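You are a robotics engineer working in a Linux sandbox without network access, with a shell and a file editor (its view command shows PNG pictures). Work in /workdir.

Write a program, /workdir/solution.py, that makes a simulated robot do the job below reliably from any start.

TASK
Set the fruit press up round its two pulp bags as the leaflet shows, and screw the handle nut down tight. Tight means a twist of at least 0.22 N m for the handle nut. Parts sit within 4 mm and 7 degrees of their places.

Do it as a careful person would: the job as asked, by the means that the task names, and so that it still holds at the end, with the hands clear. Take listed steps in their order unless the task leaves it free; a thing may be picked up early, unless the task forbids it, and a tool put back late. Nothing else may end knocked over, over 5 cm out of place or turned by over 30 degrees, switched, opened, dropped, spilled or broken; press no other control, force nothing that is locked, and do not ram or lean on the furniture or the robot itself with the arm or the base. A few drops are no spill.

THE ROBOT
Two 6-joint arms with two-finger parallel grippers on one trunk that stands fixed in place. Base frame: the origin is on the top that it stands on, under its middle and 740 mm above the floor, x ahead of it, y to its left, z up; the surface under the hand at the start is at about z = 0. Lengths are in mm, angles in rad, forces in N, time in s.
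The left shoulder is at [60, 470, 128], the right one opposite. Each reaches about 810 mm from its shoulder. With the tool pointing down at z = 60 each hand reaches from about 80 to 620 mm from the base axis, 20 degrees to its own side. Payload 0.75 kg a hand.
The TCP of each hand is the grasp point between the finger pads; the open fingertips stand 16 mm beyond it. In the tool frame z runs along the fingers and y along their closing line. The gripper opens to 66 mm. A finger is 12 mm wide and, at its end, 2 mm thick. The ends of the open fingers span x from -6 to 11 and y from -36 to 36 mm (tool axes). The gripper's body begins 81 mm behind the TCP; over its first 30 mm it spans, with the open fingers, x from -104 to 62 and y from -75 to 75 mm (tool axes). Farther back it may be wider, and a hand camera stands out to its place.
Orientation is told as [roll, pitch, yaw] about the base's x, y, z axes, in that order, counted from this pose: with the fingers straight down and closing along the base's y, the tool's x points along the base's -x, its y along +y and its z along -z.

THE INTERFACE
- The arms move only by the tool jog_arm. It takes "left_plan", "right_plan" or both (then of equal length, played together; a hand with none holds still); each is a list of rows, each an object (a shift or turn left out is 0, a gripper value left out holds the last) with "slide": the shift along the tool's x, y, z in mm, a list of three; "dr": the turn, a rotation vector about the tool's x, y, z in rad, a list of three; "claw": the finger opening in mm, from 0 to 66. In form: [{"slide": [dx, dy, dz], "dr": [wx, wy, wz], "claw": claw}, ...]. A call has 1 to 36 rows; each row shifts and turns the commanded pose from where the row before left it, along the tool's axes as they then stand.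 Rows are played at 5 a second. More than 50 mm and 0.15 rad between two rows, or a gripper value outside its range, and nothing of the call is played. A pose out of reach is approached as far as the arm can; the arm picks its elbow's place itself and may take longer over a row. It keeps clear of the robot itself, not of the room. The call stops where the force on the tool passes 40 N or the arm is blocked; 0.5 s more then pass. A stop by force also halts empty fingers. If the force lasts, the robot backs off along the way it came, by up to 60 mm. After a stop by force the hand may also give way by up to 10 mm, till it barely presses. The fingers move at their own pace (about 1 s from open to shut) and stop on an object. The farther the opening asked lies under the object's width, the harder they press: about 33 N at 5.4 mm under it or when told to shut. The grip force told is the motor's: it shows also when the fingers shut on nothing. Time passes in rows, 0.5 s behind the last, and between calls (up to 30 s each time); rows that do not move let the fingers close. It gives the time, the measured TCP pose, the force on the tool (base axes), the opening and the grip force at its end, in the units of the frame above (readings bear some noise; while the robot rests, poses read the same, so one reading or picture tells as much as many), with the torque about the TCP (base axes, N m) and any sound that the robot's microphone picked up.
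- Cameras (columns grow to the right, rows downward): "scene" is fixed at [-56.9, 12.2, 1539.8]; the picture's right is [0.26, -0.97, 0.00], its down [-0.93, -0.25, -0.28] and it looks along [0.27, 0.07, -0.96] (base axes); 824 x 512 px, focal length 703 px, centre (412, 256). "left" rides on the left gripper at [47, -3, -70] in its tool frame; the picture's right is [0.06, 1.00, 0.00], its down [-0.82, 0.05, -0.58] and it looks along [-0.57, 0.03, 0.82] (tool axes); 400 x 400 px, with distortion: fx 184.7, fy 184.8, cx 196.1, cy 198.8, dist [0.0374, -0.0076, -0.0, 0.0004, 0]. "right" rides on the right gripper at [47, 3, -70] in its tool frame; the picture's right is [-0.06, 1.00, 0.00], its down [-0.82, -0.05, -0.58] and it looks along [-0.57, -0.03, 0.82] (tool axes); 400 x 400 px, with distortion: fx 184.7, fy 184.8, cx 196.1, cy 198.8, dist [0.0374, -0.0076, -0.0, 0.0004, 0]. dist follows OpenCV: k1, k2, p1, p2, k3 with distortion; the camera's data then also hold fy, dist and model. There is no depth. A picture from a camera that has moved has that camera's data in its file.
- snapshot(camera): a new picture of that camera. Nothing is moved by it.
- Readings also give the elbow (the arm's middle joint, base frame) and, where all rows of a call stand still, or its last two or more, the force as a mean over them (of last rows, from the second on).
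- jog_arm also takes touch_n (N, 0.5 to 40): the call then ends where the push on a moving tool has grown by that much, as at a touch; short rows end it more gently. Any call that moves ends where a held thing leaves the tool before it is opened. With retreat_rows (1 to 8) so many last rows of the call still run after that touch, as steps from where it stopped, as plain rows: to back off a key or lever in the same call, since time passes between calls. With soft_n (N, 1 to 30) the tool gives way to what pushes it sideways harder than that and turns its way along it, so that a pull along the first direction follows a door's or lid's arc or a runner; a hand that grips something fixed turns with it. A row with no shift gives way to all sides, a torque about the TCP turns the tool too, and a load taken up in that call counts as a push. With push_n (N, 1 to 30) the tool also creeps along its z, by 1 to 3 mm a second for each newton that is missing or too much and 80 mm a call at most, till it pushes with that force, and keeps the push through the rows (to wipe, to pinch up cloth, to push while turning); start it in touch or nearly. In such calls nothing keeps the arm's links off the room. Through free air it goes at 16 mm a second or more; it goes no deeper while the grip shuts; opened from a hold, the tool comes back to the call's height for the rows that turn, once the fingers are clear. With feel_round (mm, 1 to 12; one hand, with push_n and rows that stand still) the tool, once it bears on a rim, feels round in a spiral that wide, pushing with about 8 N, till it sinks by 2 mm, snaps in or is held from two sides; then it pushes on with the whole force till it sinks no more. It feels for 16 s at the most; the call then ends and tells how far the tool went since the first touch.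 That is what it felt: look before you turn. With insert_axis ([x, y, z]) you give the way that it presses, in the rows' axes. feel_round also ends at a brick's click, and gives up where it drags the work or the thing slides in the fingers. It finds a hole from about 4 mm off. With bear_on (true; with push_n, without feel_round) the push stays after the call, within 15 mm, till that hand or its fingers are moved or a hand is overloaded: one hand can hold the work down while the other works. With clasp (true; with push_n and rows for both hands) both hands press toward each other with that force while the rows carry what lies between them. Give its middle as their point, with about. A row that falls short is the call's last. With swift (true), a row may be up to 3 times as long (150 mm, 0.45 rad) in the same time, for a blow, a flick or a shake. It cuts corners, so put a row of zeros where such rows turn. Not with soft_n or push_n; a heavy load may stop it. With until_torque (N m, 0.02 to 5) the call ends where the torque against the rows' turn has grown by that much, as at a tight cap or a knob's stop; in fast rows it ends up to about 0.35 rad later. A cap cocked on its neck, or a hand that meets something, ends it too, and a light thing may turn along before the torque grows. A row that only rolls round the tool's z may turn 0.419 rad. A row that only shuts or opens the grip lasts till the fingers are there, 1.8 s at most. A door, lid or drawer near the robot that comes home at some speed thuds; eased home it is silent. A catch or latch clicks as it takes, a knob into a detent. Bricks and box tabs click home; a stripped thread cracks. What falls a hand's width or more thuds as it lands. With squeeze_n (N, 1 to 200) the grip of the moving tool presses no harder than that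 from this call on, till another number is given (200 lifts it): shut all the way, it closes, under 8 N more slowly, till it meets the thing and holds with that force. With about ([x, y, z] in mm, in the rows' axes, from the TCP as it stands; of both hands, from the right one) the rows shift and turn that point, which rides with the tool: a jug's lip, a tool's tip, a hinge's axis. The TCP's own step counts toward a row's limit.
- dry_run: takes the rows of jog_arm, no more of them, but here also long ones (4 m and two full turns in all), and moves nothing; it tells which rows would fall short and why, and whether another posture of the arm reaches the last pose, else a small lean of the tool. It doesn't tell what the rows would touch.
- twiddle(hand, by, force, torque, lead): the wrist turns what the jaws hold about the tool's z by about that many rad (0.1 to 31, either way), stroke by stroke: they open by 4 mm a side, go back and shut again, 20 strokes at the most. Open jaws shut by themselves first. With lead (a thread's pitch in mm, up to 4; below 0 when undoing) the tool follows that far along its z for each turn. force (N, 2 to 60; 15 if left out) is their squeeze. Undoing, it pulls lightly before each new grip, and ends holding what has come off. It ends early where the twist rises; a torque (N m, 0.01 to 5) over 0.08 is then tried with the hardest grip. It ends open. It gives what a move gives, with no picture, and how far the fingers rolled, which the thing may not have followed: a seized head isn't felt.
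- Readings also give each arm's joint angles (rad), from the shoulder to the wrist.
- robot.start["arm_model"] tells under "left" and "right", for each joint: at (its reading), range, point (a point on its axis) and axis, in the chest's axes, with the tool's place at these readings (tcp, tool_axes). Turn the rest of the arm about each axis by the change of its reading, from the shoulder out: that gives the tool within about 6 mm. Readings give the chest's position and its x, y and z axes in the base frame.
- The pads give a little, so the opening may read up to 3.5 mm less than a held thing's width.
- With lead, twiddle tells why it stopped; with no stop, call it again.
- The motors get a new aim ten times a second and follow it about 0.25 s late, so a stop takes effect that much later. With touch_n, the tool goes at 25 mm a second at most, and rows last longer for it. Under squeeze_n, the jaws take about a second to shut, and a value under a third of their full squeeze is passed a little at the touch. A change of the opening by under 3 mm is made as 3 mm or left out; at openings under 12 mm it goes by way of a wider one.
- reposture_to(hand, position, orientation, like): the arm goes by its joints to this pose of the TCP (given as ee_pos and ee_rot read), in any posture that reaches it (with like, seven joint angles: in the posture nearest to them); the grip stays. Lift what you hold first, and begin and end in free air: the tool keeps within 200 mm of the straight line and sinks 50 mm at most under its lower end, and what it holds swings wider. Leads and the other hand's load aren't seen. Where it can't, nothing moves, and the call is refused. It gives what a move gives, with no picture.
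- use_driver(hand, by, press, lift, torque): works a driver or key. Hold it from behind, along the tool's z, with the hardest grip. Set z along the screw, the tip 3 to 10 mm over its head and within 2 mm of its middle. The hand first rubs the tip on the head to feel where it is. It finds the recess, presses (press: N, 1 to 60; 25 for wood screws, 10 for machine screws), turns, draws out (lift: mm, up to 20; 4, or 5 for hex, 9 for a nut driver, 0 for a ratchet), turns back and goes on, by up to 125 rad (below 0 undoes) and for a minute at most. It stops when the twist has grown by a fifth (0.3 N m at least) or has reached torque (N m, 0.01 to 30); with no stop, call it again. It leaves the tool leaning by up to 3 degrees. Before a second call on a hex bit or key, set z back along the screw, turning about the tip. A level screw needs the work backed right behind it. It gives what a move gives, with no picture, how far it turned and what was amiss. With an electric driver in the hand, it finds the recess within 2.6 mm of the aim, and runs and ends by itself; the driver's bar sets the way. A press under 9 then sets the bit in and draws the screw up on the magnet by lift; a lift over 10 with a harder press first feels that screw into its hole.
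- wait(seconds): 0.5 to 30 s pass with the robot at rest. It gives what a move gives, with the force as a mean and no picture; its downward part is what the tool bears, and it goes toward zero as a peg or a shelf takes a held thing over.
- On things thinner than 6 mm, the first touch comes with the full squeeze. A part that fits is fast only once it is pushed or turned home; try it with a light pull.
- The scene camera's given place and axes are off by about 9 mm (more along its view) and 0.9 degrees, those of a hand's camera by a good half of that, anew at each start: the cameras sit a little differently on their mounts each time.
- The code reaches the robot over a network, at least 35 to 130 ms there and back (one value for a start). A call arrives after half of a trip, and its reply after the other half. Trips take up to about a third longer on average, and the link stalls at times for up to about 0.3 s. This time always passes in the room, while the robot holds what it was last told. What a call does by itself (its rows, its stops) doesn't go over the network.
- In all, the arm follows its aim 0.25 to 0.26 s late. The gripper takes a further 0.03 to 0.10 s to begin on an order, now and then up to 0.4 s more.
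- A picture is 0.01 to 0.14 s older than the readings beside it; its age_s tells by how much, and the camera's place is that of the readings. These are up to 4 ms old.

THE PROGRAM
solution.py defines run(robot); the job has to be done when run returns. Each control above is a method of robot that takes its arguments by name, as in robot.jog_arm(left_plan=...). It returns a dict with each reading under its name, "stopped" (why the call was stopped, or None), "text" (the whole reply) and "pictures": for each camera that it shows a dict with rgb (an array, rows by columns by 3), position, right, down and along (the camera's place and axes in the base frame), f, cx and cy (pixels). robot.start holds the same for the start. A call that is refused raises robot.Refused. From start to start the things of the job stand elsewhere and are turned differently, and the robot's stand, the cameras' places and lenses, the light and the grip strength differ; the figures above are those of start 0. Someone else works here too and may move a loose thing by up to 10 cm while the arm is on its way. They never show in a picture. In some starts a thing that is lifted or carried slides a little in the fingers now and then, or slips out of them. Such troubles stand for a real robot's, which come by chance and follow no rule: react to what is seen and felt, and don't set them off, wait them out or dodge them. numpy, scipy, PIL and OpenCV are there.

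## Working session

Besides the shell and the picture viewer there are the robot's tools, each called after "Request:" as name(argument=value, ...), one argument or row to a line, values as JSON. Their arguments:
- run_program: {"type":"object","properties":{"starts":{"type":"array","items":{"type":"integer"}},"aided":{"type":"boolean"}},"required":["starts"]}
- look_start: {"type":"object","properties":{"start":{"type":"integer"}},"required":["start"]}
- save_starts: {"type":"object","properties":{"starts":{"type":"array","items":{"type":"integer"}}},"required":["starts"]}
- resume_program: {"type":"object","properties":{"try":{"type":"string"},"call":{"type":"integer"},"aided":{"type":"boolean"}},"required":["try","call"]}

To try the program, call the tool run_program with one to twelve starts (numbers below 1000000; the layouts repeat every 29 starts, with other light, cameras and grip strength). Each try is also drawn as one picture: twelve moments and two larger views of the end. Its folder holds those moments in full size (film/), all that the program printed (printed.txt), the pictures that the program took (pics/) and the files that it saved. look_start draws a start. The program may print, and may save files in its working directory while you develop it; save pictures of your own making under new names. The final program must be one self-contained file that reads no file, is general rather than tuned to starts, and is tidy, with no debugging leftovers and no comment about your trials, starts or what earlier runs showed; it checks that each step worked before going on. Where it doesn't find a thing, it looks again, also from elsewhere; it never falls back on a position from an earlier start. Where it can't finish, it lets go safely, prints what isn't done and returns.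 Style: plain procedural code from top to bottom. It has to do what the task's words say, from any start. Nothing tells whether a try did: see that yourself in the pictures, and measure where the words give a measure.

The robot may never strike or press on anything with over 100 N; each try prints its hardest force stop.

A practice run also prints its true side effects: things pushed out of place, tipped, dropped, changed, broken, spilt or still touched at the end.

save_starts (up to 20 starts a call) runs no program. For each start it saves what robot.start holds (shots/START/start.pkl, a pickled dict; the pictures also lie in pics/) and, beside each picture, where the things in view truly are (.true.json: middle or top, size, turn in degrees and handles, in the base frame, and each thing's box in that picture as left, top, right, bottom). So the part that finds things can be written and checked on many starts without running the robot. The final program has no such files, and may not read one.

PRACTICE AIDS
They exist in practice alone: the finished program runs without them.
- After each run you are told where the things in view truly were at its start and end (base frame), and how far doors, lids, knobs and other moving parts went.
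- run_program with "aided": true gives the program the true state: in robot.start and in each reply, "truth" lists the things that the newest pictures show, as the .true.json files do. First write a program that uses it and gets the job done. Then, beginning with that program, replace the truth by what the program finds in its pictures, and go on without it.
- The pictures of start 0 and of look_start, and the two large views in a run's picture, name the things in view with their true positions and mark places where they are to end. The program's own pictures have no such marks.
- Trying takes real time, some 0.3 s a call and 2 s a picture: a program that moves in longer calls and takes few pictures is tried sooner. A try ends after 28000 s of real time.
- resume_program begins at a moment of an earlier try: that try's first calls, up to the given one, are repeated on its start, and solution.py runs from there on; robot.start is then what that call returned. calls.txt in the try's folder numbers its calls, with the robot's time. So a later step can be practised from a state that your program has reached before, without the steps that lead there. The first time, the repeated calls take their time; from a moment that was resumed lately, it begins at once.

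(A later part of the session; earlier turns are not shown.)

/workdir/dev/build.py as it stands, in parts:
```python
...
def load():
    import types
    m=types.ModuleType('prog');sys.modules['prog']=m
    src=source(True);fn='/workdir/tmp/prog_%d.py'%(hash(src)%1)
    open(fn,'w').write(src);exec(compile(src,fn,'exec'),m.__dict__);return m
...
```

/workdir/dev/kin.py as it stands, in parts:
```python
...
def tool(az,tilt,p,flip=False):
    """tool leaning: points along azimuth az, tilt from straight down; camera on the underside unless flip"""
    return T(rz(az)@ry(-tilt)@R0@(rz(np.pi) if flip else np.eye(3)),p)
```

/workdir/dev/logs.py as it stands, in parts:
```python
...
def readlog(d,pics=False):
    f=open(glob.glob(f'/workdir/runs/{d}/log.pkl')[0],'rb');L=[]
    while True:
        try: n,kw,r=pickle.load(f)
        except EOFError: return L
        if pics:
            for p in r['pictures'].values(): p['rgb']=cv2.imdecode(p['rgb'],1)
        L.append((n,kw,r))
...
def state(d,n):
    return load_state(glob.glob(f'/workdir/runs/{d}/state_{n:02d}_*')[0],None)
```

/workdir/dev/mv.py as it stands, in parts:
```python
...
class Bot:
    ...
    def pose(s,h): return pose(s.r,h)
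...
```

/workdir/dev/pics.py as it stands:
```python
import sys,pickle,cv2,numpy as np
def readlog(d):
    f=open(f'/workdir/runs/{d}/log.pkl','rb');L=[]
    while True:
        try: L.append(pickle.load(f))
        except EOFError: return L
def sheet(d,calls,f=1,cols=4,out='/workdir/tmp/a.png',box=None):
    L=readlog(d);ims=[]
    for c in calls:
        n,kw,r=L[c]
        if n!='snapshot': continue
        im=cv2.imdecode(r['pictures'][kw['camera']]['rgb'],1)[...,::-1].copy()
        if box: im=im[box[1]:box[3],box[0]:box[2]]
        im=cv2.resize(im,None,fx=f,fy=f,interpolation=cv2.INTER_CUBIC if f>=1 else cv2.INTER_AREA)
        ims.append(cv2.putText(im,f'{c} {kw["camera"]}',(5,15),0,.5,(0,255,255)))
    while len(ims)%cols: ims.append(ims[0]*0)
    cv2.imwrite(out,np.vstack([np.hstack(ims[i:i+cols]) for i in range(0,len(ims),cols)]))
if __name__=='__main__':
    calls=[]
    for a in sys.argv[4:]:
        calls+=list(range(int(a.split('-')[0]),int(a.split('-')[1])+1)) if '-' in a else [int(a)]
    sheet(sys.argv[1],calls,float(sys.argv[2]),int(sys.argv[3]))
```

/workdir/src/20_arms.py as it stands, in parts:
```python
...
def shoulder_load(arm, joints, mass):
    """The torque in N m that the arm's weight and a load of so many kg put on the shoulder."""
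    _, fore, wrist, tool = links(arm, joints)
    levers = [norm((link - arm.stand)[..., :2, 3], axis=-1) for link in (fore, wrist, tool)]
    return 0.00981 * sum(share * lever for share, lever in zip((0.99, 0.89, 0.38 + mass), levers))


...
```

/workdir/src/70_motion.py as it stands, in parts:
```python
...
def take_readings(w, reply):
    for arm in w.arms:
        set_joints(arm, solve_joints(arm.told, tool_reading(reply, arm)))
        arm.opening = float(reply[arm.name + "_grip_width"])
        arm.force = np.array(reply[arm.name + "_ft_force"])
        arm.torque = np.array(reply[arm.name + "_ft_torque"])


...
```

```bash
cd /workdir && sed -n '/MOVE 4 /,/MOVE 5 /p' runs/017_start26/trace.txt | cut -c1-170 | head -40; cat > tmp/y3.py <<'E'
import sys;sys.path.insert(0,'dev')
from logs import *
L=readlog('017_start26')
w=state('017_start26',4)
a=w.arms[0]
for i in range(112,130):
    n,kw,r=L[i]
    if n=='jog_arm' and 'left_plan' in kw:
        take_readings(w,r);print(i,len(kw['left_plan']),a.tool[:3,3],a.joints,'load %.1f'%shoulder_load(a,a.joints,.32),a.force,a.opening,r['stopped'])
for t in w.things: print(t.kind,t.pose[:2,3].round(),end='; ')
E
python tmp/y3.py | cut -c1-250
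```

```text
[111 256] ==== MOVE 4 bag left regrip tilt 40 w 39 from [692. 137.] to [280. 325.] cpu 47
[111 256]    route 2 pts mingap 11
[112 257] travel True left err 1.2
[113 257] locate (-4.0 2.0 0.9 | -0.0 -0.1 -16.5) sup 0.87 merit 0.86 n 472
[114 260]    glide 37 err [-0.6  0.  -1.7] F [-6.3  1.1 -1.1] Tz 0.02
[115 262]    glide 31 err [0.1 1.1 1.3] F [-5.7  1.7  0.5] Tz 0.01
[116 263]    glide 1 err [ 0.4 -0.4  1.7] F [ 0.6 -0.4 -1.2] Tz 0.00
[116 263] settle 1 calls 1.0
[117 264] fingers 0 -> 39.5
[118 267]    glide 38 err [-4.9  0.3 -5. ] F [ 0.   0.3 -4.3] Tz 0.01
[119 269]    glide 6 err [-4.6  1.7 -7.6] F [-2.8  0.8 -3.2] Tz 0.04
[120 270]    glide 8 err [-2.9  1.6  5.6] F [-1.6  1.1 -2.4] Tz 0.00
[120 270] settle 2 calls 4.7
[120 270]    route 53 pts mingap 12
[121 273] RECOVER
[122 275]    glide 38 err [-5.7  3.  -0.3] F [ 1.  -1.1 -4.5] Tz 0.06
[123 275] fit (1.8 -10.0 -0.6 | -6.1 -1.1 -0.5) sup 0.90 n 148 views 0.87/155(-0.5 -1.4 0.6 | 0.1 -0.1 -0.2)
[123 275]    route 69 pts mingap 17
[124 280] RECOVER
[125 282]    glide 38 err [-3.  -1.4 36.9] F [-1.9  0.6 -1.6] Tz 0.01
[126 282] fit (-3.7 -6.5 3.2 | -5.5 2.0 -1.3) sup 0.92 n 152 views 0.76/184(0.0 -0.2 -0.1 | 0.0 0.0 -0.0)
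[126 282]    route 73 pts mingap 29
[127 284] RECOVER
[128 286]    glide 38 err [-3.1  3.7  2.1] F [ 0.5 -0.2 -3.8] Tz -0.02
[129 286] fit (2.5 -8.3 9.1 | -4.7 -1.3 0.5) sup 0.92 n 138 views 0.70/229(-1.0 -2.3 1.2 | 0.1 -0.3 -0.4)
[129 286]    route 50 pts mingap 15
[130 294] travel True left err 4.1
[131 294] fit (-1.2 2.5 1.5 | 0.4 -0.3 -0.4) sup 0.92 n 138 views 0.92/138(-0.0 0.0 -0.0 | -0.0 0.0 -0.0)
[132 295]    glide 6 err [-0.5  0.5 -0. ] F [ 0.7 -0.2 -2.1] Tz 0.01
[132 295] settle 1 calls 0.6
[133 297]    glide 33 err [-0.3 -0.4  0.1] F [ 0.8  0.2 -1.1] Tz -0.01
[133 297] settle 0 calls 0.7
[134 297] fit (0.3 -0.2 -0.0 | -0.2 -0.2 0.1) sup 0.92 n 138 views 0.92/138(-0.0 0.0 0.0 | 0.0 -0.0 -0.0)
[135 298]    glide 1 err [-0.9 -0.3 -1. ] F [ 1.9 -0.7 -3. ] Tz -0.03
[136 299]    glide 1 err [-0.1  0.4 -0.2] F [ 2.6 -0.7 -2.8] Tz 0.01
[136 299] settle 2 calls 0.7
[137 300]    glide 9 err [1.6 0.4 1.7] F [ 1.3  0.  -0.2] Tz -0.02
[138 301]    glide 5 err [1.1 0.3 1.7] F [ 2.3 -0.4  2.9] Tz 0.00
[139 302]    glide 2 err [1.  0.3 1.6] F [ 3.3 -0.4  8.7] Tz 0.01
[139 302] lower True (-0.9 1.7 0.4 | 0.6 0.3 0.4)
112 2 [643.43 190.14 139.65] [0.37 0.66 1.03 0.35 0.87 2.56] load 11.3 [ 5.5 -2.  -0.2] 49.0 None
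114 9 [665.   179.11 109.61] [0.33 0.92 0.65 0.5  1.13 2.27] load 12.3 [-6.3  1.1 -1.1] 49.0 None
115 7 [674.69 161.67  88.08] [0.35 1.06 0.44 0.48 1.18 2.32] load 12.7 [-5.7  1.7  0.5] 49.0 None
116 1 [675.06 160.47  88.76] [0.35 1.06 0.44 0.47 1.17 2.33] load 12.7 [ 0.6 -0.4 -1.2] 49.0 None
117 1 [674.84 160.53  89.13] [0.35 1.06 0.45 0.47 1.17 2.34] load 12.7 [-1.8  0.5 -0.6] 39.5 None
118 10 [670.31 160.89 122.14] [0.35 1.08 0.29 0.44 1.3  2.4 ] load 12.7 [ 0.   0.3 -4.3] 39.5 None
119 4 [670.6  161.85 119.3 ] [0.35 1.09 0.28 0.44 1.3  2.41] load 12.7 [-2.8  0.8 -3.2] 39.5 None
120 4 [670.93 162.24 131.91] [0.35 1.1  0.23 0.43 1.32 2.43] load 12.7 [-1.6  1.1 -2.4] 39.5 None
121 27 [674.24 179.2   76.01] [0.34 1.14 0.29 0.39 1.31 2.43] load 12.7 [-3.4  1.5 -2.4] 39.8 stopped in row 6 (left hand): the arm was blocked; the commanded pose is now the measured one
122 7 [668.16 182.43 113.62] [0.34 1.11 0.23 0.38 1.39 2.47] load 12.6 [ 1.  -1.1 -4.5] 39.5 None
124 36 [690.44 216.15  87.94] [0.31 1.09 0.35 0.29 1.28 2.45] load 12.7 [-0.8  0.8 -2.9] 40.0 stopped in row 6 (left hand): the arm was blocked; the commanded pose is now the measured one
125 9 [682.38 216.26 161.26] [0.31 1.04 0.2  0.28 1.4  2.49] load 12.4 [-1.9  0.6 -1.6] 40.0 None
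127 36 [664.39 222.71  81.62] [0.31 1.03 0.44 0.29 1.36 2.48] load 12.4 [-4.7  1.5 -2.6] 39.8 stopped in row 5 (left hand): the arm was blocked; the commanded pose is now the measured one
128 10 [660.51 225.94 121.71] [0.31 1.07 0.23 0.28 1.52 2.54] load 12.4 [ 0.5 -0.2 -3.8] 39.8 None
base [420.  98.]; rack [517. 400.]; leaflet [ 626. -193.]; floor [421.  98.]; bag [452.  99.]; bag [692. 137.]; hoop [329. 560.]; plate [145.  12.]; washer [ 568. -270.]; nut [ 357. -382.]; stave [479. 639.]; stave [158. 158.]; stave [472. 242.]; sta
```

View /workdir/runs/017_start26/film.png

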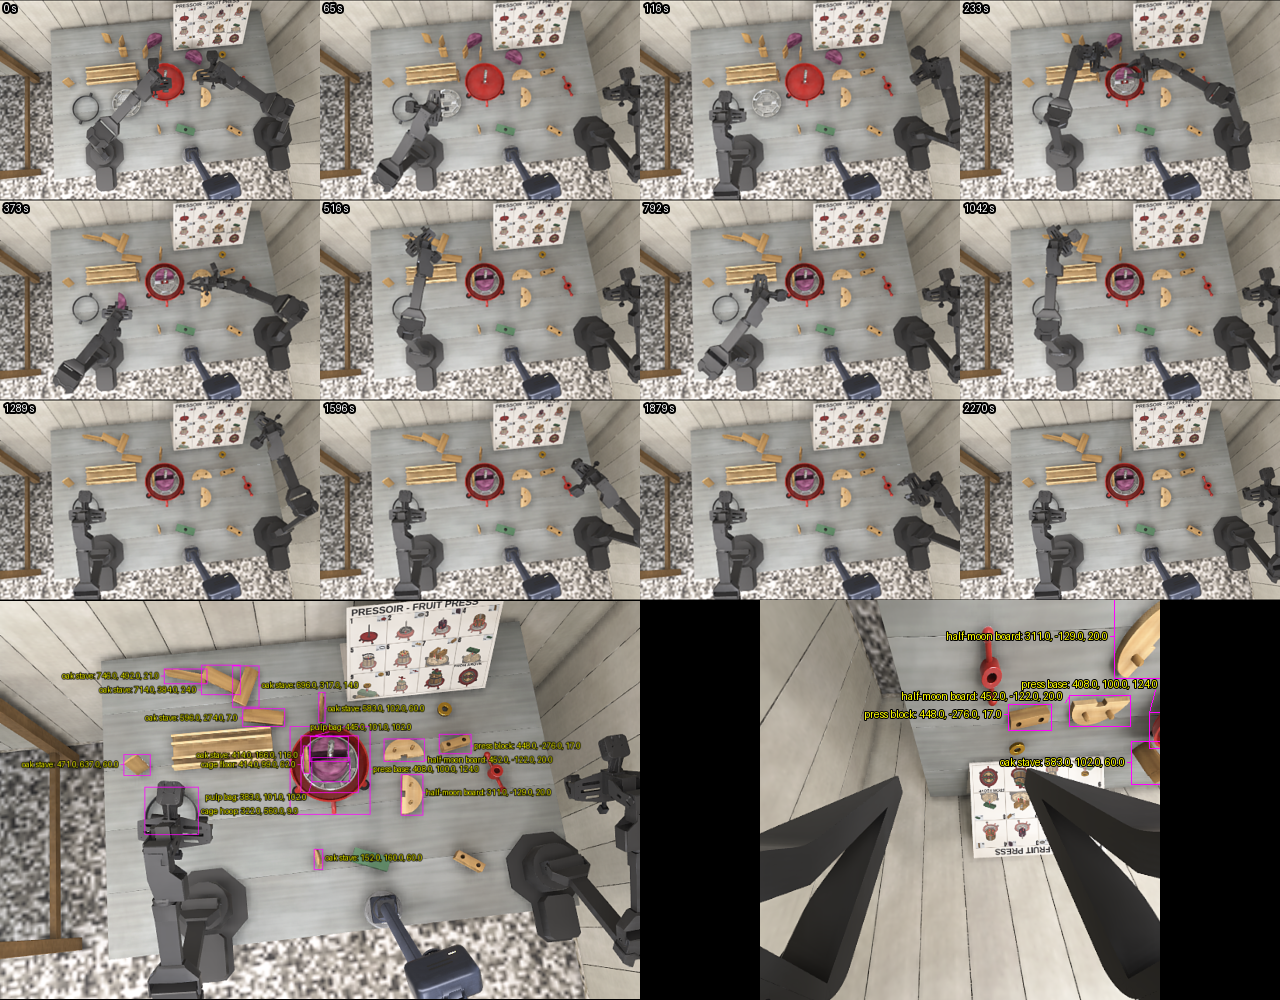

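```bash
cd /workdir && python dev/pics.py 017_start18 0.8 4 60-79 && cp tmp/a.png tmp/b.png; python dev/pics.py 017_start22 0.8 4 520-541; sed -n '/MOVE 10 /,/RECOVER/p' runs/017_start22/trace.txt | cut -c1-150; sed -n '/MOVE 1 /,/RECOVER/p' runs/017_start18/trace.txt | cut -c1-150
```

```text
[519 1207] ==== MOVE 10 stave left final tilt 30 w 9 from [541. 484.] to [330. 101.] cpu 89
[519 1207]    route 31 pts mingap 18
[520 1216] travel True left err 1.7
[520 1216]    route 44 pts mingap 40
[522 1228] travel True right err 4.5
[523 1228] locate (1.2 0.6 0.2 | -0.1 0.0 8.8) sup 0.28 merit 0.26 n 478
[524 1230]    glide 47 err [ 0.5 -3.7  5.9] F [ 0.8 -1.7  6.8] Tz -0.01
[525 1232]    glide 28 err [ 0.9 -1.5 24.9] F [ 0.4 -2.3 23. ] Tz 0.06
[526 1234] RECOVER
[53 128] ==== MOVE 1 floor left final tilt 30 w 5 from [253. 333.] to [400. 102.] cpu 41
[53 128]    route 44 pts mingap 49
[54 165] travel True left err 4.2
[54 165]    route 40 pts mingap 60
[56 174] travel True right err 3.5
[57 174] locate (-1.0 -0.2 1.3 | 0.0 0.1 0.2) sup 0.81 merit 0.81 n 3722
[58 175]    glide 53 err [1.6 0.1 1.1] F [0.1 0.5 1.8] Tz 0.04
[59 177]    glide 17 err [-0.1 -1.   0.7] F [-0.8 -0.4  1.2] Tz 0.07
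[59 177] settle 0 calls 1.0
[60 178] fingers 0 -> 6.2
[61 179]    glide 38 err [-4.   0.8 -3.9] F [ 0.  -0.5 -6.4] Tz -0.04
[61 179] settle 0 calls 3.4
[61 179]    route 51 pts mingap 10
[63 190] RECOVER
```

View /workdir/tmp/b.png

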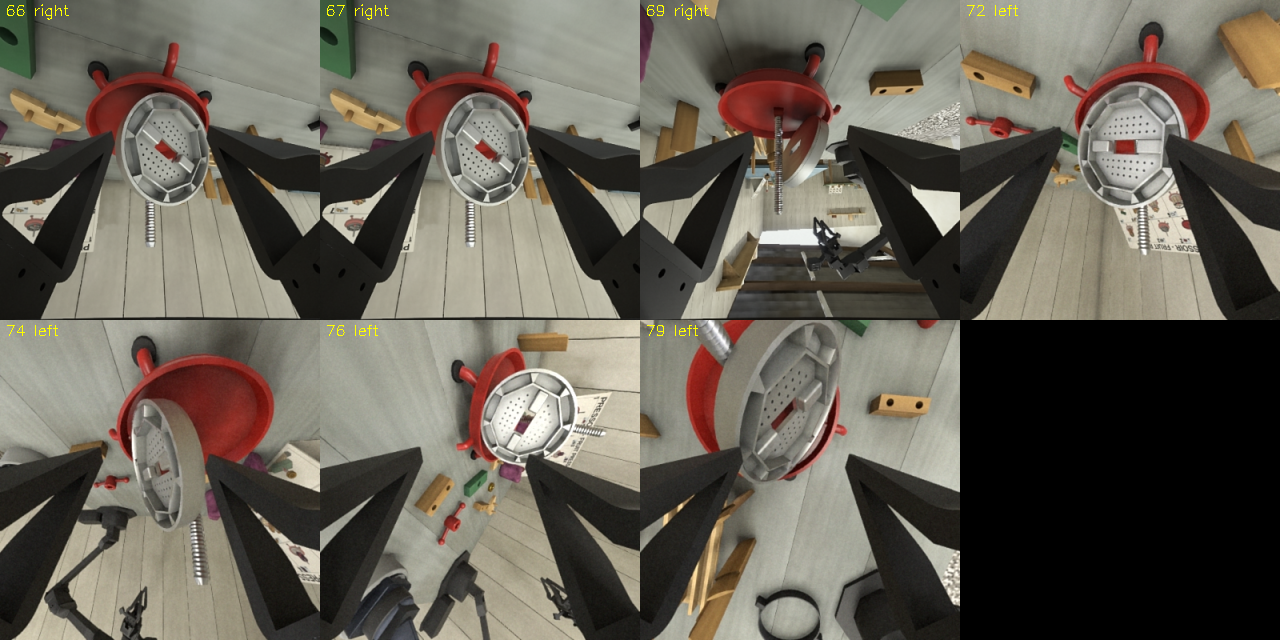

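View /workdir/tmp/a.png

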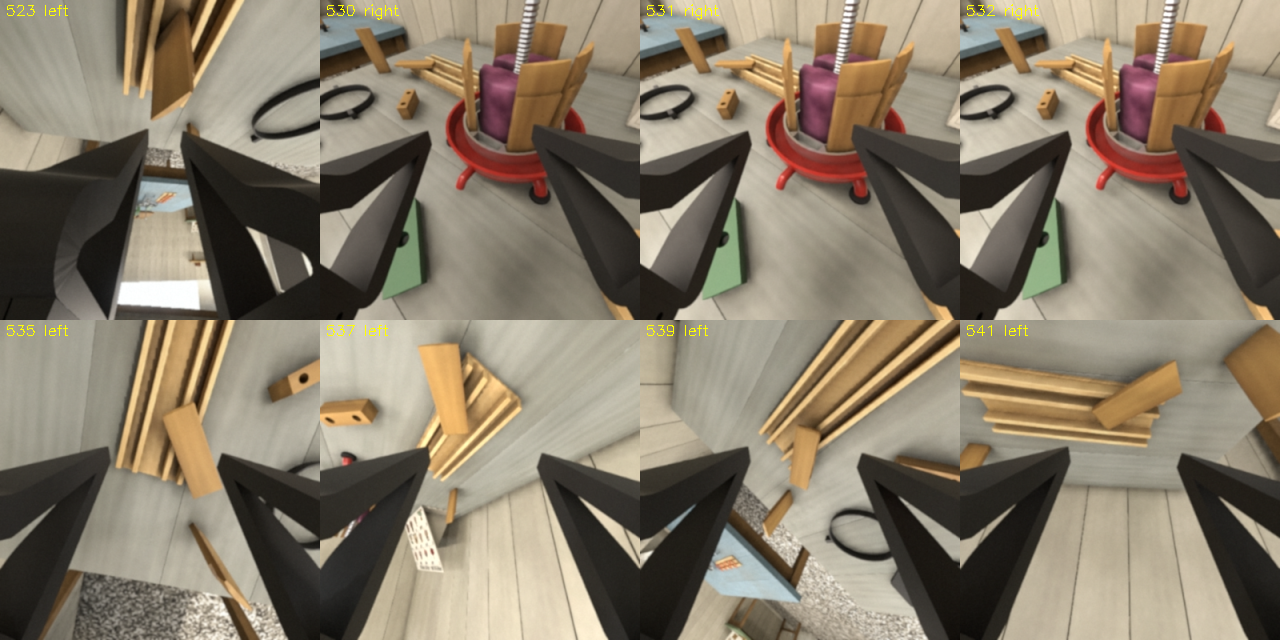

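```bash
cd /workdir && python - <<'E'
import re
for s,pat in ((27,'hoop'),(19,'MOVE 10 '),(28,'')):
    L=open(f'runs/017_start{s}/trace.txt').read().split('\n')
    idx=[i for i,l in enumerate(L) if 'RECOVER' in l][1:]
    print('=====',s)
    for i in idx:
        j=max(k for k in range(i) if '==== ' in L[k]);n=next(l for l in L[i:] if '====' in l)
        print(L[j][:110]);print('    ',L[i-1][:100],L[i]);print('    ->',n[:110])
E
sed -n '/MOVE 10 /,/RECOVER/p' runs/017_start19/trace.txt | grep -v route | tail -22 | cut -c1-170
```

```text
===== 27
[339 602] ==== MOVE 12 stave right final tilt 40 w 9 from [130. 150.] to [447.  52.] cpu 56
     [342 619] travel True left err 5.6 [343 619] RECOVER
    -> [373 698] ==== MOVE 13 stave left regrip tilt 70 w 42 from [122. 149.] to [155. 200.] cpu 60
[437 793] ==== MOVE 15 hoop left final tilt 20 w 11 from [241. 597.] to [400.  99.] cpu 63
     [463 834] fill 0.87 [463 834] RECOVER
    -> [479 877] ==== MOVE 16 hoop right final tilt 40 w 11 from [403.  97.] to [400.  99.] cpu 67
[582 1035] ==== MOVE 20 block left final tilt 30 w 24 from [ 296. -186.] to [400. 125.] cpu 74
     [585 1048] travel True right err 3.2 [586 1048] RECOVER
    -> [602 1089] ==== MOVE 21 block left final tilt 30 w 24 from [ 207. -206.] to [400. 125.] cpu 76
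===== 19
[291 536] ==== MOVE 10 stave left final tilt 30 w 9 from [183. 203.] to [425. 174.] cpu 55
     [313 564] fill 0.87 [313 564] RECOVER
    -> [328 600] ==== MOVE 11 stave left final tilt 30 w 9 from [426. 173.] to [425. 174.] cpu 59
[380 689] ==== MOVE 13 stave left final tilt 30 w 9 from [280. 375.] to [360. 106.] cpu 61
     [386 700]    route 37 pts mingap 15 [387 702] RECOVER
    -> [418 782] ==== MOVE 14 stave left regrip tilt 40 w 42 from [704. 219.] to [130. 175.] cpu 66
[460 861] ==== MOVE 16 stave left regrip tilt 100 w 42 from [327. 336.] to [109. 161.] cpu 69
     [466 876]    route 40 pts mingap 19 [467 878] RECOVER
    -> [500 971] ==== MOVE 17 stave left regrip tilt 100 w 42 from [332. 338.] to [109. 161.] cpu 73
===== 28
[53 125] ==== MOVE 1 floor left final tilt 30 w 17 from [347. 269.] to [397.  45.] cpu 41
     [55 165] travel True right err 1.8 [56 165] RECOVER
    -> [71 207] ==== MOVE 2 floor left final tilt 30 w 17 from [258. 281.] to [397.  45.] cpu 44
[161 335] ==== MOVE 5 stave left final tilt 10 w 42 from [550. 584.] to [331.  46.] cpu 49
     [164 352] travel True right err 2.9 [165 352] RECOVER
    -> [178 378] ==== MOVE 6 stave left final tilt 10 w 42 from [552. 581.] to [331.  46.] cpu 54
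[228 453] ==== MOVE 8 stave left final tilt 50 w 9 from [682. 427.] to [397. -21.] cpu 58
     [308 587] lower False (1.7 1.8 16.5 | 0.9 -0.5 -0.4) [308 587] RECOVER
    -> [341 650] ==== MOVE 9 stave left final tilt 30 w 9 from [169. 203.] to [464.  45.] cpu 62
[364 682] ==== MOVE 10 stave left final tilt 30 w 9 from [643. 486.] to [444.  92.] cpu 64
     [366 695] travel True right err 7.4 [367 695] RECOVER
    -> [380 719] ==== MOVE 11 stave left final tilt 30 w 9 from [181.  30.] to [350.  93.] cpu 67
[296 546] settle 0 calls 0.5
[297 547] fingers 0 -> 7.7
[298 548]    glide 38 err [-0.4  0.1 -2.1] F [ 0.6 -0.5 -1.5] Tz -0.01
[298 548] settle 0 calls 1.0
[299 553] travel True left err 4.6
[301 553] fit (-0.8 -0.6 0.9 | -1.3 -0.1 0.9) sup 0.78 n 254 views 0.61/1056(-1.8 -0.1 0.3 | 0.1 0.3 0.1) 0.55/1314(-0.2 -0.6 -0.1 | 0.1 0.2 -0.1)
[302 554]    glide 3 err [-1.2 -1.6 -0.7] F [-2.3  1.7 -1.8] Tz 0.00
[302 554] settle 1 calls 1.6
[303 556]    glide 29 err [-0.1 -0.4  0.9] F [-1.5  2.4 -0.7] Tz -0.02
[303 556] settle 0 calls 0.7
[305 556] fit (0.2 0.6 0.3 | 0.5 0.0 0.5) sup 0.70 n 200 views 0.61/872(-1.3 0.8 1.0 | 0.3 0.1 0.0) 0.57/1284(0.0 -0.4 -0.3 | 0.1 0.1 -0.3)
[306 558]    glide 1 err [-0.2  0.2 -1.3] F [ 2.6 -2.8 -0.3] Tz 0.06
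[306 558] settle 1 calls 0.7
[307 559]    glide 9 err [ 0.4 -0.7  1.7] F [-0.2  0.2  0.9] Tz 0.04
[308 560]    glide 7 err [-0.1  0.4  0. ] F [-0.1  0.5  1. ] Tz 0.01
[309 562]    glide 7 err [ 0.6 -0.4  2.3] F [-1.6  0.1  5. ] Tz 0.04
[309 562] lower True (-0.3 -0.5 1.1 | -0.2 0.0 -0.2)
[310 562] fingers 20.2 -> 20.6
[311 564]    glide 55 err [-1.5 -1.  -2.1] F [-0.6 -0.9 -2.1] Tz -0.03
[313 564] CHECK (-0.0 0.2 -1.0 | 0.4 0.5 8.1) sup 0.48 n 157 views 0.64/976(-1.9 -0.2 0.9 | -0.0 0.2 -0.0) 0.56/1270(0.2 -0.9 -0.2 | -0.0 0.1 -0.2)
[313 564] fill 0.87
[313 564] RECOVER
```

```bash
cd /workdir && sed -n '/MOVE 8 /,/MOVE 9 /p' runs/017_start28/trace.txt | grep -v route | awk 'NR<48 || NR>100' | cut -c1-160 | head -75;  sed -n '/MOVE 15 /,/RECOVER/p' runs/017_start27/trace.txt | grep -v route | tail -16 | cut -c1-170
```

```text
[228 453] ==== MOVE 8 stave left final tilt 50 w 9 from [682. 427.] to [397. -21.] cpu 58
[230 465] travel True right err 5.9
[231 471] travel True left err 6.4
[232 477] travel True right err 1.8
[233 477] locate (-2.5 -2.0 -0.3 | 0.0 -0.1 -0.2) sup 0.92 merit 0.84 n 469
[234 478]    glide 44 err [ 0.6 -0.8 -0.1] F [-2.6  0.7  0. ] Tz 0.07
[235 480]    glide 21 err [-0.5  0.8  2. ] F [-2.6  0.9 -0.2] Tz 0.07
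[236 480]    glide 2 err [ 0.1  0.7 -1.7] F [-4.2  2.2 -0.3] Tz -0.04
[236 480] settle 1 calls 1.1
[237 482] fingers 0 -> 7.6
[238 483]    glide 38 err [-0.7 -2.  -1.4] F [ 0.6 -0.5 -1.6] Tz -0.03
[238 483] settle 0 calls 1.4
[239 490] travel True left err 9.5
[241 490] fit (3.3 0.6 3.5 | 0.0 -0.3 -2.1) sup 0.75 n 410 views 0.76/642(-2.6 1.5 1.0 | -0.0 -0.1 0.1) 0.63/925(-0.7 -0.8 0.6 | -0.1 0.0 -0.0)
[242 491]    glide 6 err [ 0.3 -2.1  1.9] F [-2.2  6.1 -1.1] Tz -0.08
[243 492]    glide 2 err [0.5 2.4 0.1] F [ 2.3 -8.4  1. ] Tz 0.03
[243 492] settle 2 calls 2.1
[244 495]    glide 29 err [-1.1 -1.8  1.8] F [ 2.3 -5.5  0.6] Tz 0.05
[245 496]    glide 2 err [ 0.3  0.2 -0.7] F [ 2.1 -6.7 -1. ] Tz 0.06
[245 496] settle 1 calls 0.3
[247 496] fit (-1.0 -0.2 -1.0 | -0.3 -0.6 10.1) sup 0.52 n 330 views 0.43/650(-0.7 1.8 -0.9 | -0.2 -0.2 -0.5) 0.62/969(-0.3 -0.9 0.8 | -0.1 -0.0 -0.1)
[248 498]    glide 2 err [0.3 0.1 0.5] F [ 1.2 -5.  -0.9] Tz 0.10
[248 498] settle 1 calls 0.7
[250 498] fit (-0.2 1.4 0.2 | 0.4 0.1 0.4) sup 0.43 n 430 views 0.40/697(-1.0 1.8 -1.2 | -0.3 -0.0 -0.4) 0.60/1013(-0.2 -0.7 0.5 | -0.0 -0.1 -0.0)
[251 500]    glide 1 err [ 1.   0.8 -0.5] F [ 3.3 -4.9 -0.1] Tz 0.02
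[252 500]    glide 1 err [ 0.2 -0.9  0.6] F [ 1.6 -5.7  0.5] Tz 0.05
[252 500] settle 2 calls 1.0
[253 502]    glide 9 err [1.4 0.9 3.6] F [ 0.1 -1.9  4. ] Tz 0.06
[254 503]    glide 5 err [ 3.  -0.8  5.2] F [-0.2 -1.3  7.9] Tz 0.03
[255 509] jiggle z 70.0
[256 515] jiggle z 69.9
[256 515] lower False (1.9 2.4 13.7 | 0.7 -1.0 0.5)
[257 516]    glide 8 err [-1.6  2.1 -5.2] F [ 0.3 -0.7 -2. ] Tz -0.09
[258 517]    glide 5 err [-0.3  1.7 -0.2] F [-0.4  1.5 -1.5] Tz -0.04
[259 518]    glide 1 err [ 1.  -0.4  1.9] F [-2.3  4.3 -0.6] Tz -0.05
[259 518] settle 2 calls 1.2
[261 518] fit (-0.4 -3.8 -0.5 | -1.9 0.5 0.7) sup 0.43 n 435 views 0.41/700(-1.7 1.4 0.2 | -0.1 0.0 -0.2) 0.62/1006(-0.1 -0.3 0.9 | 0.0 -0.1 -0.1)
[262 519]    glide 1 err [-1.8 -1.9 -2.3] F [ 2.  -5.1  0.5] Tz 0.05
[263 520]    glide 3 err [-2.3 -0.7 -0.4] F [ 1.9 -4.9 -0.2] Tz 0.06
[264 521]    glide 2 err [2.3 1.8 0.4] F [-1.3  2.3 -0.9] Tz 0.01
[265 522]    glide 2 err [ 0.5 -1.3  1. ] F [-1.2  4.3  0. ] Tz -0.01
[266 522]    glide 1 err [-1.5 -0.6 -0.3] F [-1.2  4.6 -0.5] Tz -0.08
[267 523]    glide 1 err [ 0.  -0.7  0.6] F [ 2.1 -1.9 -0.3] Tz 0.00
[267 523] settle 6 calls 1.0
[268 524]    glide 9 err [ 0.2 -0.1  2.4] F [ 0.2 -0.2  2.8] Tz 0.08
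[269 526]    glide 7 err [ 2.4 -1.1  6.7] F [-1.2 -0.3  9.1] Tz 0.21
[270 532] jiggle z 69.4
[317 603] fit (0.2 0.3 -0.2 | 0.0 -0.1 0.2) sup 0.62 n 177 views 0.62/177(0.0 0.0 0.0 | -0.0 -0.0 0.0)
[318 604]    glide 2 err [-1.9  2.7 -1.5] F [ 2.1 -2.3 -1.4] Tz -0.05
[319 604]    glide 2 err [ 0.3 -0.5  1.4] F [-1.2  1.3 -0.8] Tz -0.01
[319 604] settle 2 calls 0.6
[320 606]    glide 9 err [-0.1 -0.2  1.5] F [ 0.9 -0.6  0. ] Tz -0.08
[321 607]    glide 7 err [ 0.  -0.9  1.5] F [0.  0.8 4.1] Tz -0.03
[322 608]    glide 2 err [ 0.  -1.   1.5] F [-0.1  0.4  5.8] Tz -0.01
[322 608] lower True (-0.5 1.4 0.3 | 0.5 -0.5 0.6)
[323 609] fingers 20.2 -> 20.6
[324 611]    glide 55 err [-0.1  0.4 -4.3] F [ 1.  -1.8 -1.2] Tz 0.09
[325 617] travel True left err 3.9
[326 622] travel True right err 3.0
[328 625] travel True right err 1.5
[329 625] travel True right err 0.0
[331 628] travel True right err 2.6
[333 633] travel True right err 2.8
[334 636] travel True left err 4.7
[336 640] travel True left err 1.7
[338 646] travel True left err 0.7
[340 650] travel True left err 2.6
[341 650] update_map 8 views; missing [] ho 0.53 wa 0.62 nu 0.81 st 0.70 st 0.72 bo 0.73 bo 0.66 bl 0.81 bl 0.78 st 0.31 st 0.59 pl 0.70 st 0.56 st 0.69
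[341 650] ==== MOVE 9 stave left final tilt 30 w 9 from [169. 203.] to [464.  45.] cpu 62
[450 823] settle 1 calls 0.9
[452 823] fit (0.7 -1.3 -1.2 | -0.1 0.6 -0.3) sup 0.62 n 402 views 0.62/1212(-1.6 0.7 1.0 | 0.2 0.1 0.0) 0.59/1466(1.5 -0.2 0.5 | 0.1 -0.1 -0.2)
[453 824]    glide 2 err [-1.8  1.1 -1.5] F [-2.6  1.4 -3. ] Tz 0.00
[454 825]    glide 2 err [0.1 0.3 0.9] F [-3.8  1.2 -2.7] Tz 0.00
[454 825] settle 2 calls 0.8
[455 826]    glide 9 err [-0.4 -1.   1.5] F [ 0.4 -0.6  0.3] Tz -0.05
[456 828]    glide 8 err [ 0.6 -0.7  0.3] F [ 0.4 -0.5 -0.6] Tz -0.04
[457 829]    glide 7 err [-0.3  0.7 -1.2] F [ 0.1 -0.5 -0.3] Tz -0.04
[458 830]    glide 8 err [ 0.9 -0.9  1.7] F [-0.2 -1.   0.4] Tz -0.05
[459 831]    glide 2 err [ 2.  -2.1  2.6] F [ 0.1 -0.2  6.9] Tz -0.07
[459 831] lower True (-2.5 2.5 1.4 | 0.6 0.1 0.2)
[460 832] fingers 22.0 -> 21.6
[461 834]    glide 55 err [-1.8  0.8  3.2] F [ 0.2  0.1 -1.3] Tz 0.05
[463 834] CHECK (-2.7 2.8 -1.8 | -1.0 -0.5 0.2) sup 0.57 n 268 views 0.55/1196(-0.9 0.6 0.4 | 0.0 -0.0 0.0) 0.55/1303(1.0 -0.6 0.3 | 0.1 -0.0 -0.1)
[463 834] fill 0.87
[463 834] RECOVER
```

```bash
cd /workdir && python - <<'E'
import sys;sys.path.insert(0,'dev')
from pics import *
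ims=[]
for d,cs in (('017_start27',[343,462,463]),('017_start28',[165,367,237,238]),('017_start20',[358]),('017_start24',[598]),('017_start19',[312,313]),('017_start16',[316])):
    L=readlog(d)
    for c in cs:
        while L[c][0]!='snapshot': c+=1
        n,kw,r=L[c];im=cv2.imdecode(r['pictures'][kw['camera']]['rgb'],1)[...,::-1].copy()
        ims.append(cv2.putText(im,f'{d[4:]} {c} {kw["camera"]}',(5,15),0,.5,(0,255,255)))
cv2.imwrite('tmp/a.png',np.vstack([np.hstack(ims[i:i+4]) for i in range(0,12,4)]))
E
```

```text
(no output)
```

View /workdir/tmp/a.png

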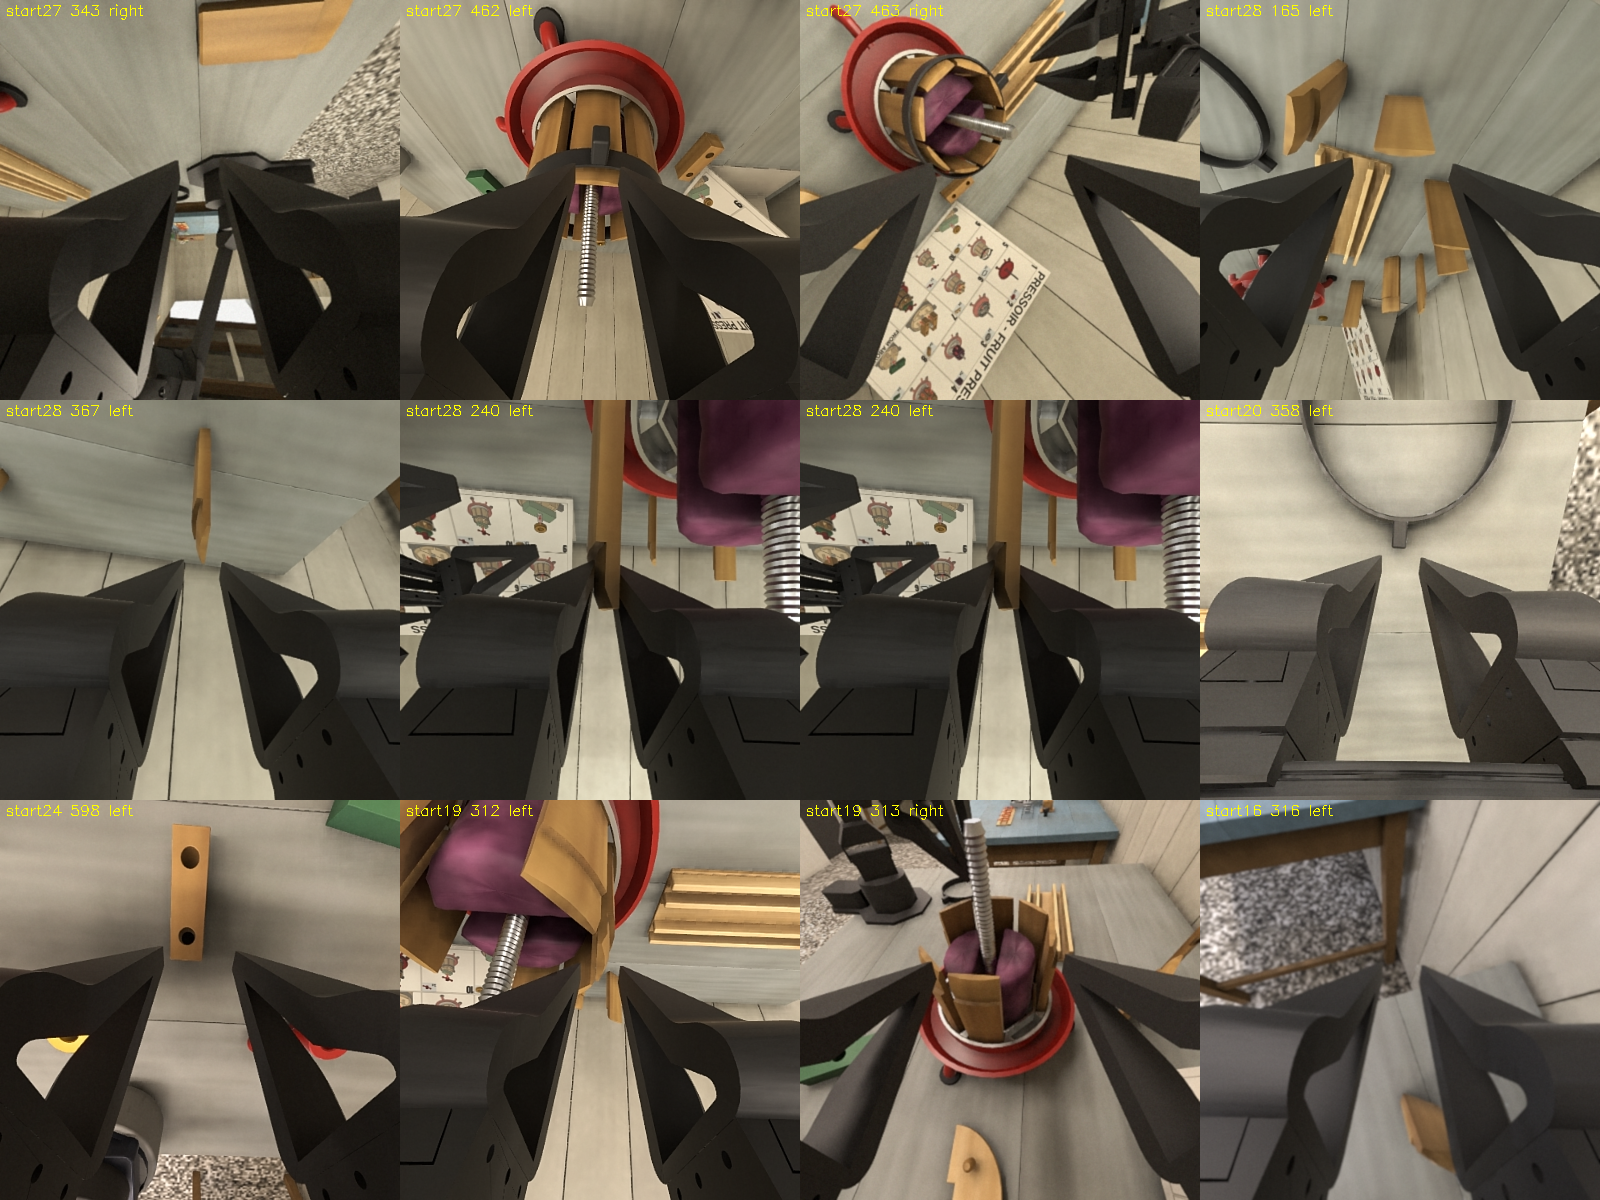

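```bash
cd /workdir && cat dev/truth.py dev/build.py; ls shots | head -3; python -c "
import json,glob
t=json.load(open(glob.glob('shots/*/pics/*scene.true.json')[0]))
print(type(t), len(t))
x=t if isinstance(t,list) else t['things']
for k in x[:3]: print(k)
print([k['name'] for k in x])"; cat tmp/x1.py | head -40
```

```text
import json,glob,numpy as np
def truth(s):
    out={}
    for f in sorted(glob.glob(f'/workdir/shots/{s%29}/**/*.true.json',recursive=True)):
        for t in json.load(open(f))['things']: out[t['name'],tuple(t['centre'])]=t
    return list(out.values())
import glob,sys,os
def source(dev=False,extra=''):
    s=''.join(open(f).read() for f in sorted(glob.glob('/workdir/src/*.py'))).rstrip()+'\n'
    if dev:
        hooks=open('/workdir/dev/hooks.py').read() if os.path.exists('/workdir/dev/hooks.py') else ''
        s+=open('/workdir/dev/trailer.py').read().replace('#HOOKS',hooks+extra)
    return s
def load():
    import types
    m=types.ModuleType('prog');sys.modules['prog']=m
    src=source(True);fn='/workdir/tmp/prog_%d.py'%(hash(src)%1)
    open(fn,'w').write(src);exec(compile(src,fn,'exec'),m.__dict__);return m
if __name__=='__main__':
    a=sys.argv[1:]
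    open('/workdir/solution.py','w').write(source(a[:1]!=['final'],open(a[0]).read() if a and a[0]!='final' else ''))
0
1
10
<class 'dict'> 2
{'name': 'press base', 'centre': [360.0, 97.0, 124.0], 'size': [226.0, 267.0, 256.0], 'yaw': -90.0, 'tilt': 0, 'foot_top_z': [-4.0, 253.0], 'box': [388, 162, 484, 264]}
{'name': 'cage floor', 'centre': [256.0, 313.0, 12.0], 'size': [160.0, 160.0, 24.0], 'yaw': -86.0, 'tilt': 0, 'foot_top_z': [0.0, 24.0], 'box': [310, 203, 376, 267]}
{'name': 'oak stave', 'centre': [452.0, 463.0, 68.0], 'size': [42.0, 13.0, 120.0], 'yaw': 73.0, 'tilt': 0, 'foot_top_z': [8.0, 128.0], 'box': [292, 136, 313, 152]}
['press base', 'cage floor', 'oak stave', 'oak stave', 'oak stave', 'oak stave', 'oak stave', 'oak stave', 'oak stave', 'oak stave', 'cage hoop', 'pulp bag', 'half-moon board', 'press block', 'pulp bag', 'half-moon board']

def nutlook(w, nut, arm):
    nut.doubt = spread(1, 1, 3, 2, 2, 8)
    nut.placed = False
    fit_to_press(w, [look(w, a) for a in w.arms], nut, 6)
    tr("NUT", _d(w.tray, nut.pose), "h %.1f" % height_over(nut, w.tray))

def run(robot):
    w = load_state("/workdir/runs/014_start14/state_25_washer_c1011.pkl", robot)
    take_readings(w, robot.start)
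    carry_out(w, plan_move(w, "washer"))
    move = plan_move(w, "nut")
    carry_out(w, move)
    nut = move.thing
    wr = plan_strokes(w, nut); arm = wr.arm; az = wr.azimuths
    tr("wrench", arm.name, "tilt", np.arccos(-wr.grip[2, 2]) / DEG, az[[0, -1]] / DEG)
    travel(w, arm, solve_joints(arm, hub_tools(w, wr, az[0], height_over(nut, w.tray) + 22)), 46)
    done = False
    for stroke in range(16):
        nutlook(w, nut, arm)
        h = height_over(nut, w.tray)
        tool = hub_tools(w, wr, az[0], h)
        glide(w, arm, tool, 5)
        settle(w, arm, tool, 1.2)
        set_fingers(w, arm, 0, squeeze_n=200)
        a0 = heading(inv(w.tray) @ arm.tool @ inv(wr.grip)); step = 6 if h > 187 else 2
        prev = hub_tools(w, wr, az[0], h)
        for k in range(step, len(az), step):
            tools = hub_tools(w, wr, az[k - step:k + 1], h - PITCH * NOTCH / (2 * np.pi) * np.arange(k - step, k + 1) - np.minimum(np.arange(k - step, k + 1), 3) / 2)
            keep = arm.joints
            arm.joints = solve_joints(arm, tools[0])
            drive(w, arm, solve_joints(arm, tools[1:]), 20)
            s = inv(w.tray) @ arm.tool @ inv(wr.grip)
            lag = wrap(heading(s) - a0 - (az[k] - az[0])) / DEG
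            tz = arm.torque[Z] + np.cross((arm.tool - w.tray)[:3, 3], arm.force)[Z] / 1000
            tr("S", stroke, k, "pos", s[:3, 3].round(1), "lag %.1f" % lag, "Tz %.2f T6 %.2f" % (tz, arm.torque @ arm.tool[:3, Z]), "T", arm.torque, "F", arm.force, "w", arm.opening, _D.text)
            if lag > 14:
                done = True
                break
        turned = heading(s) - a0
```

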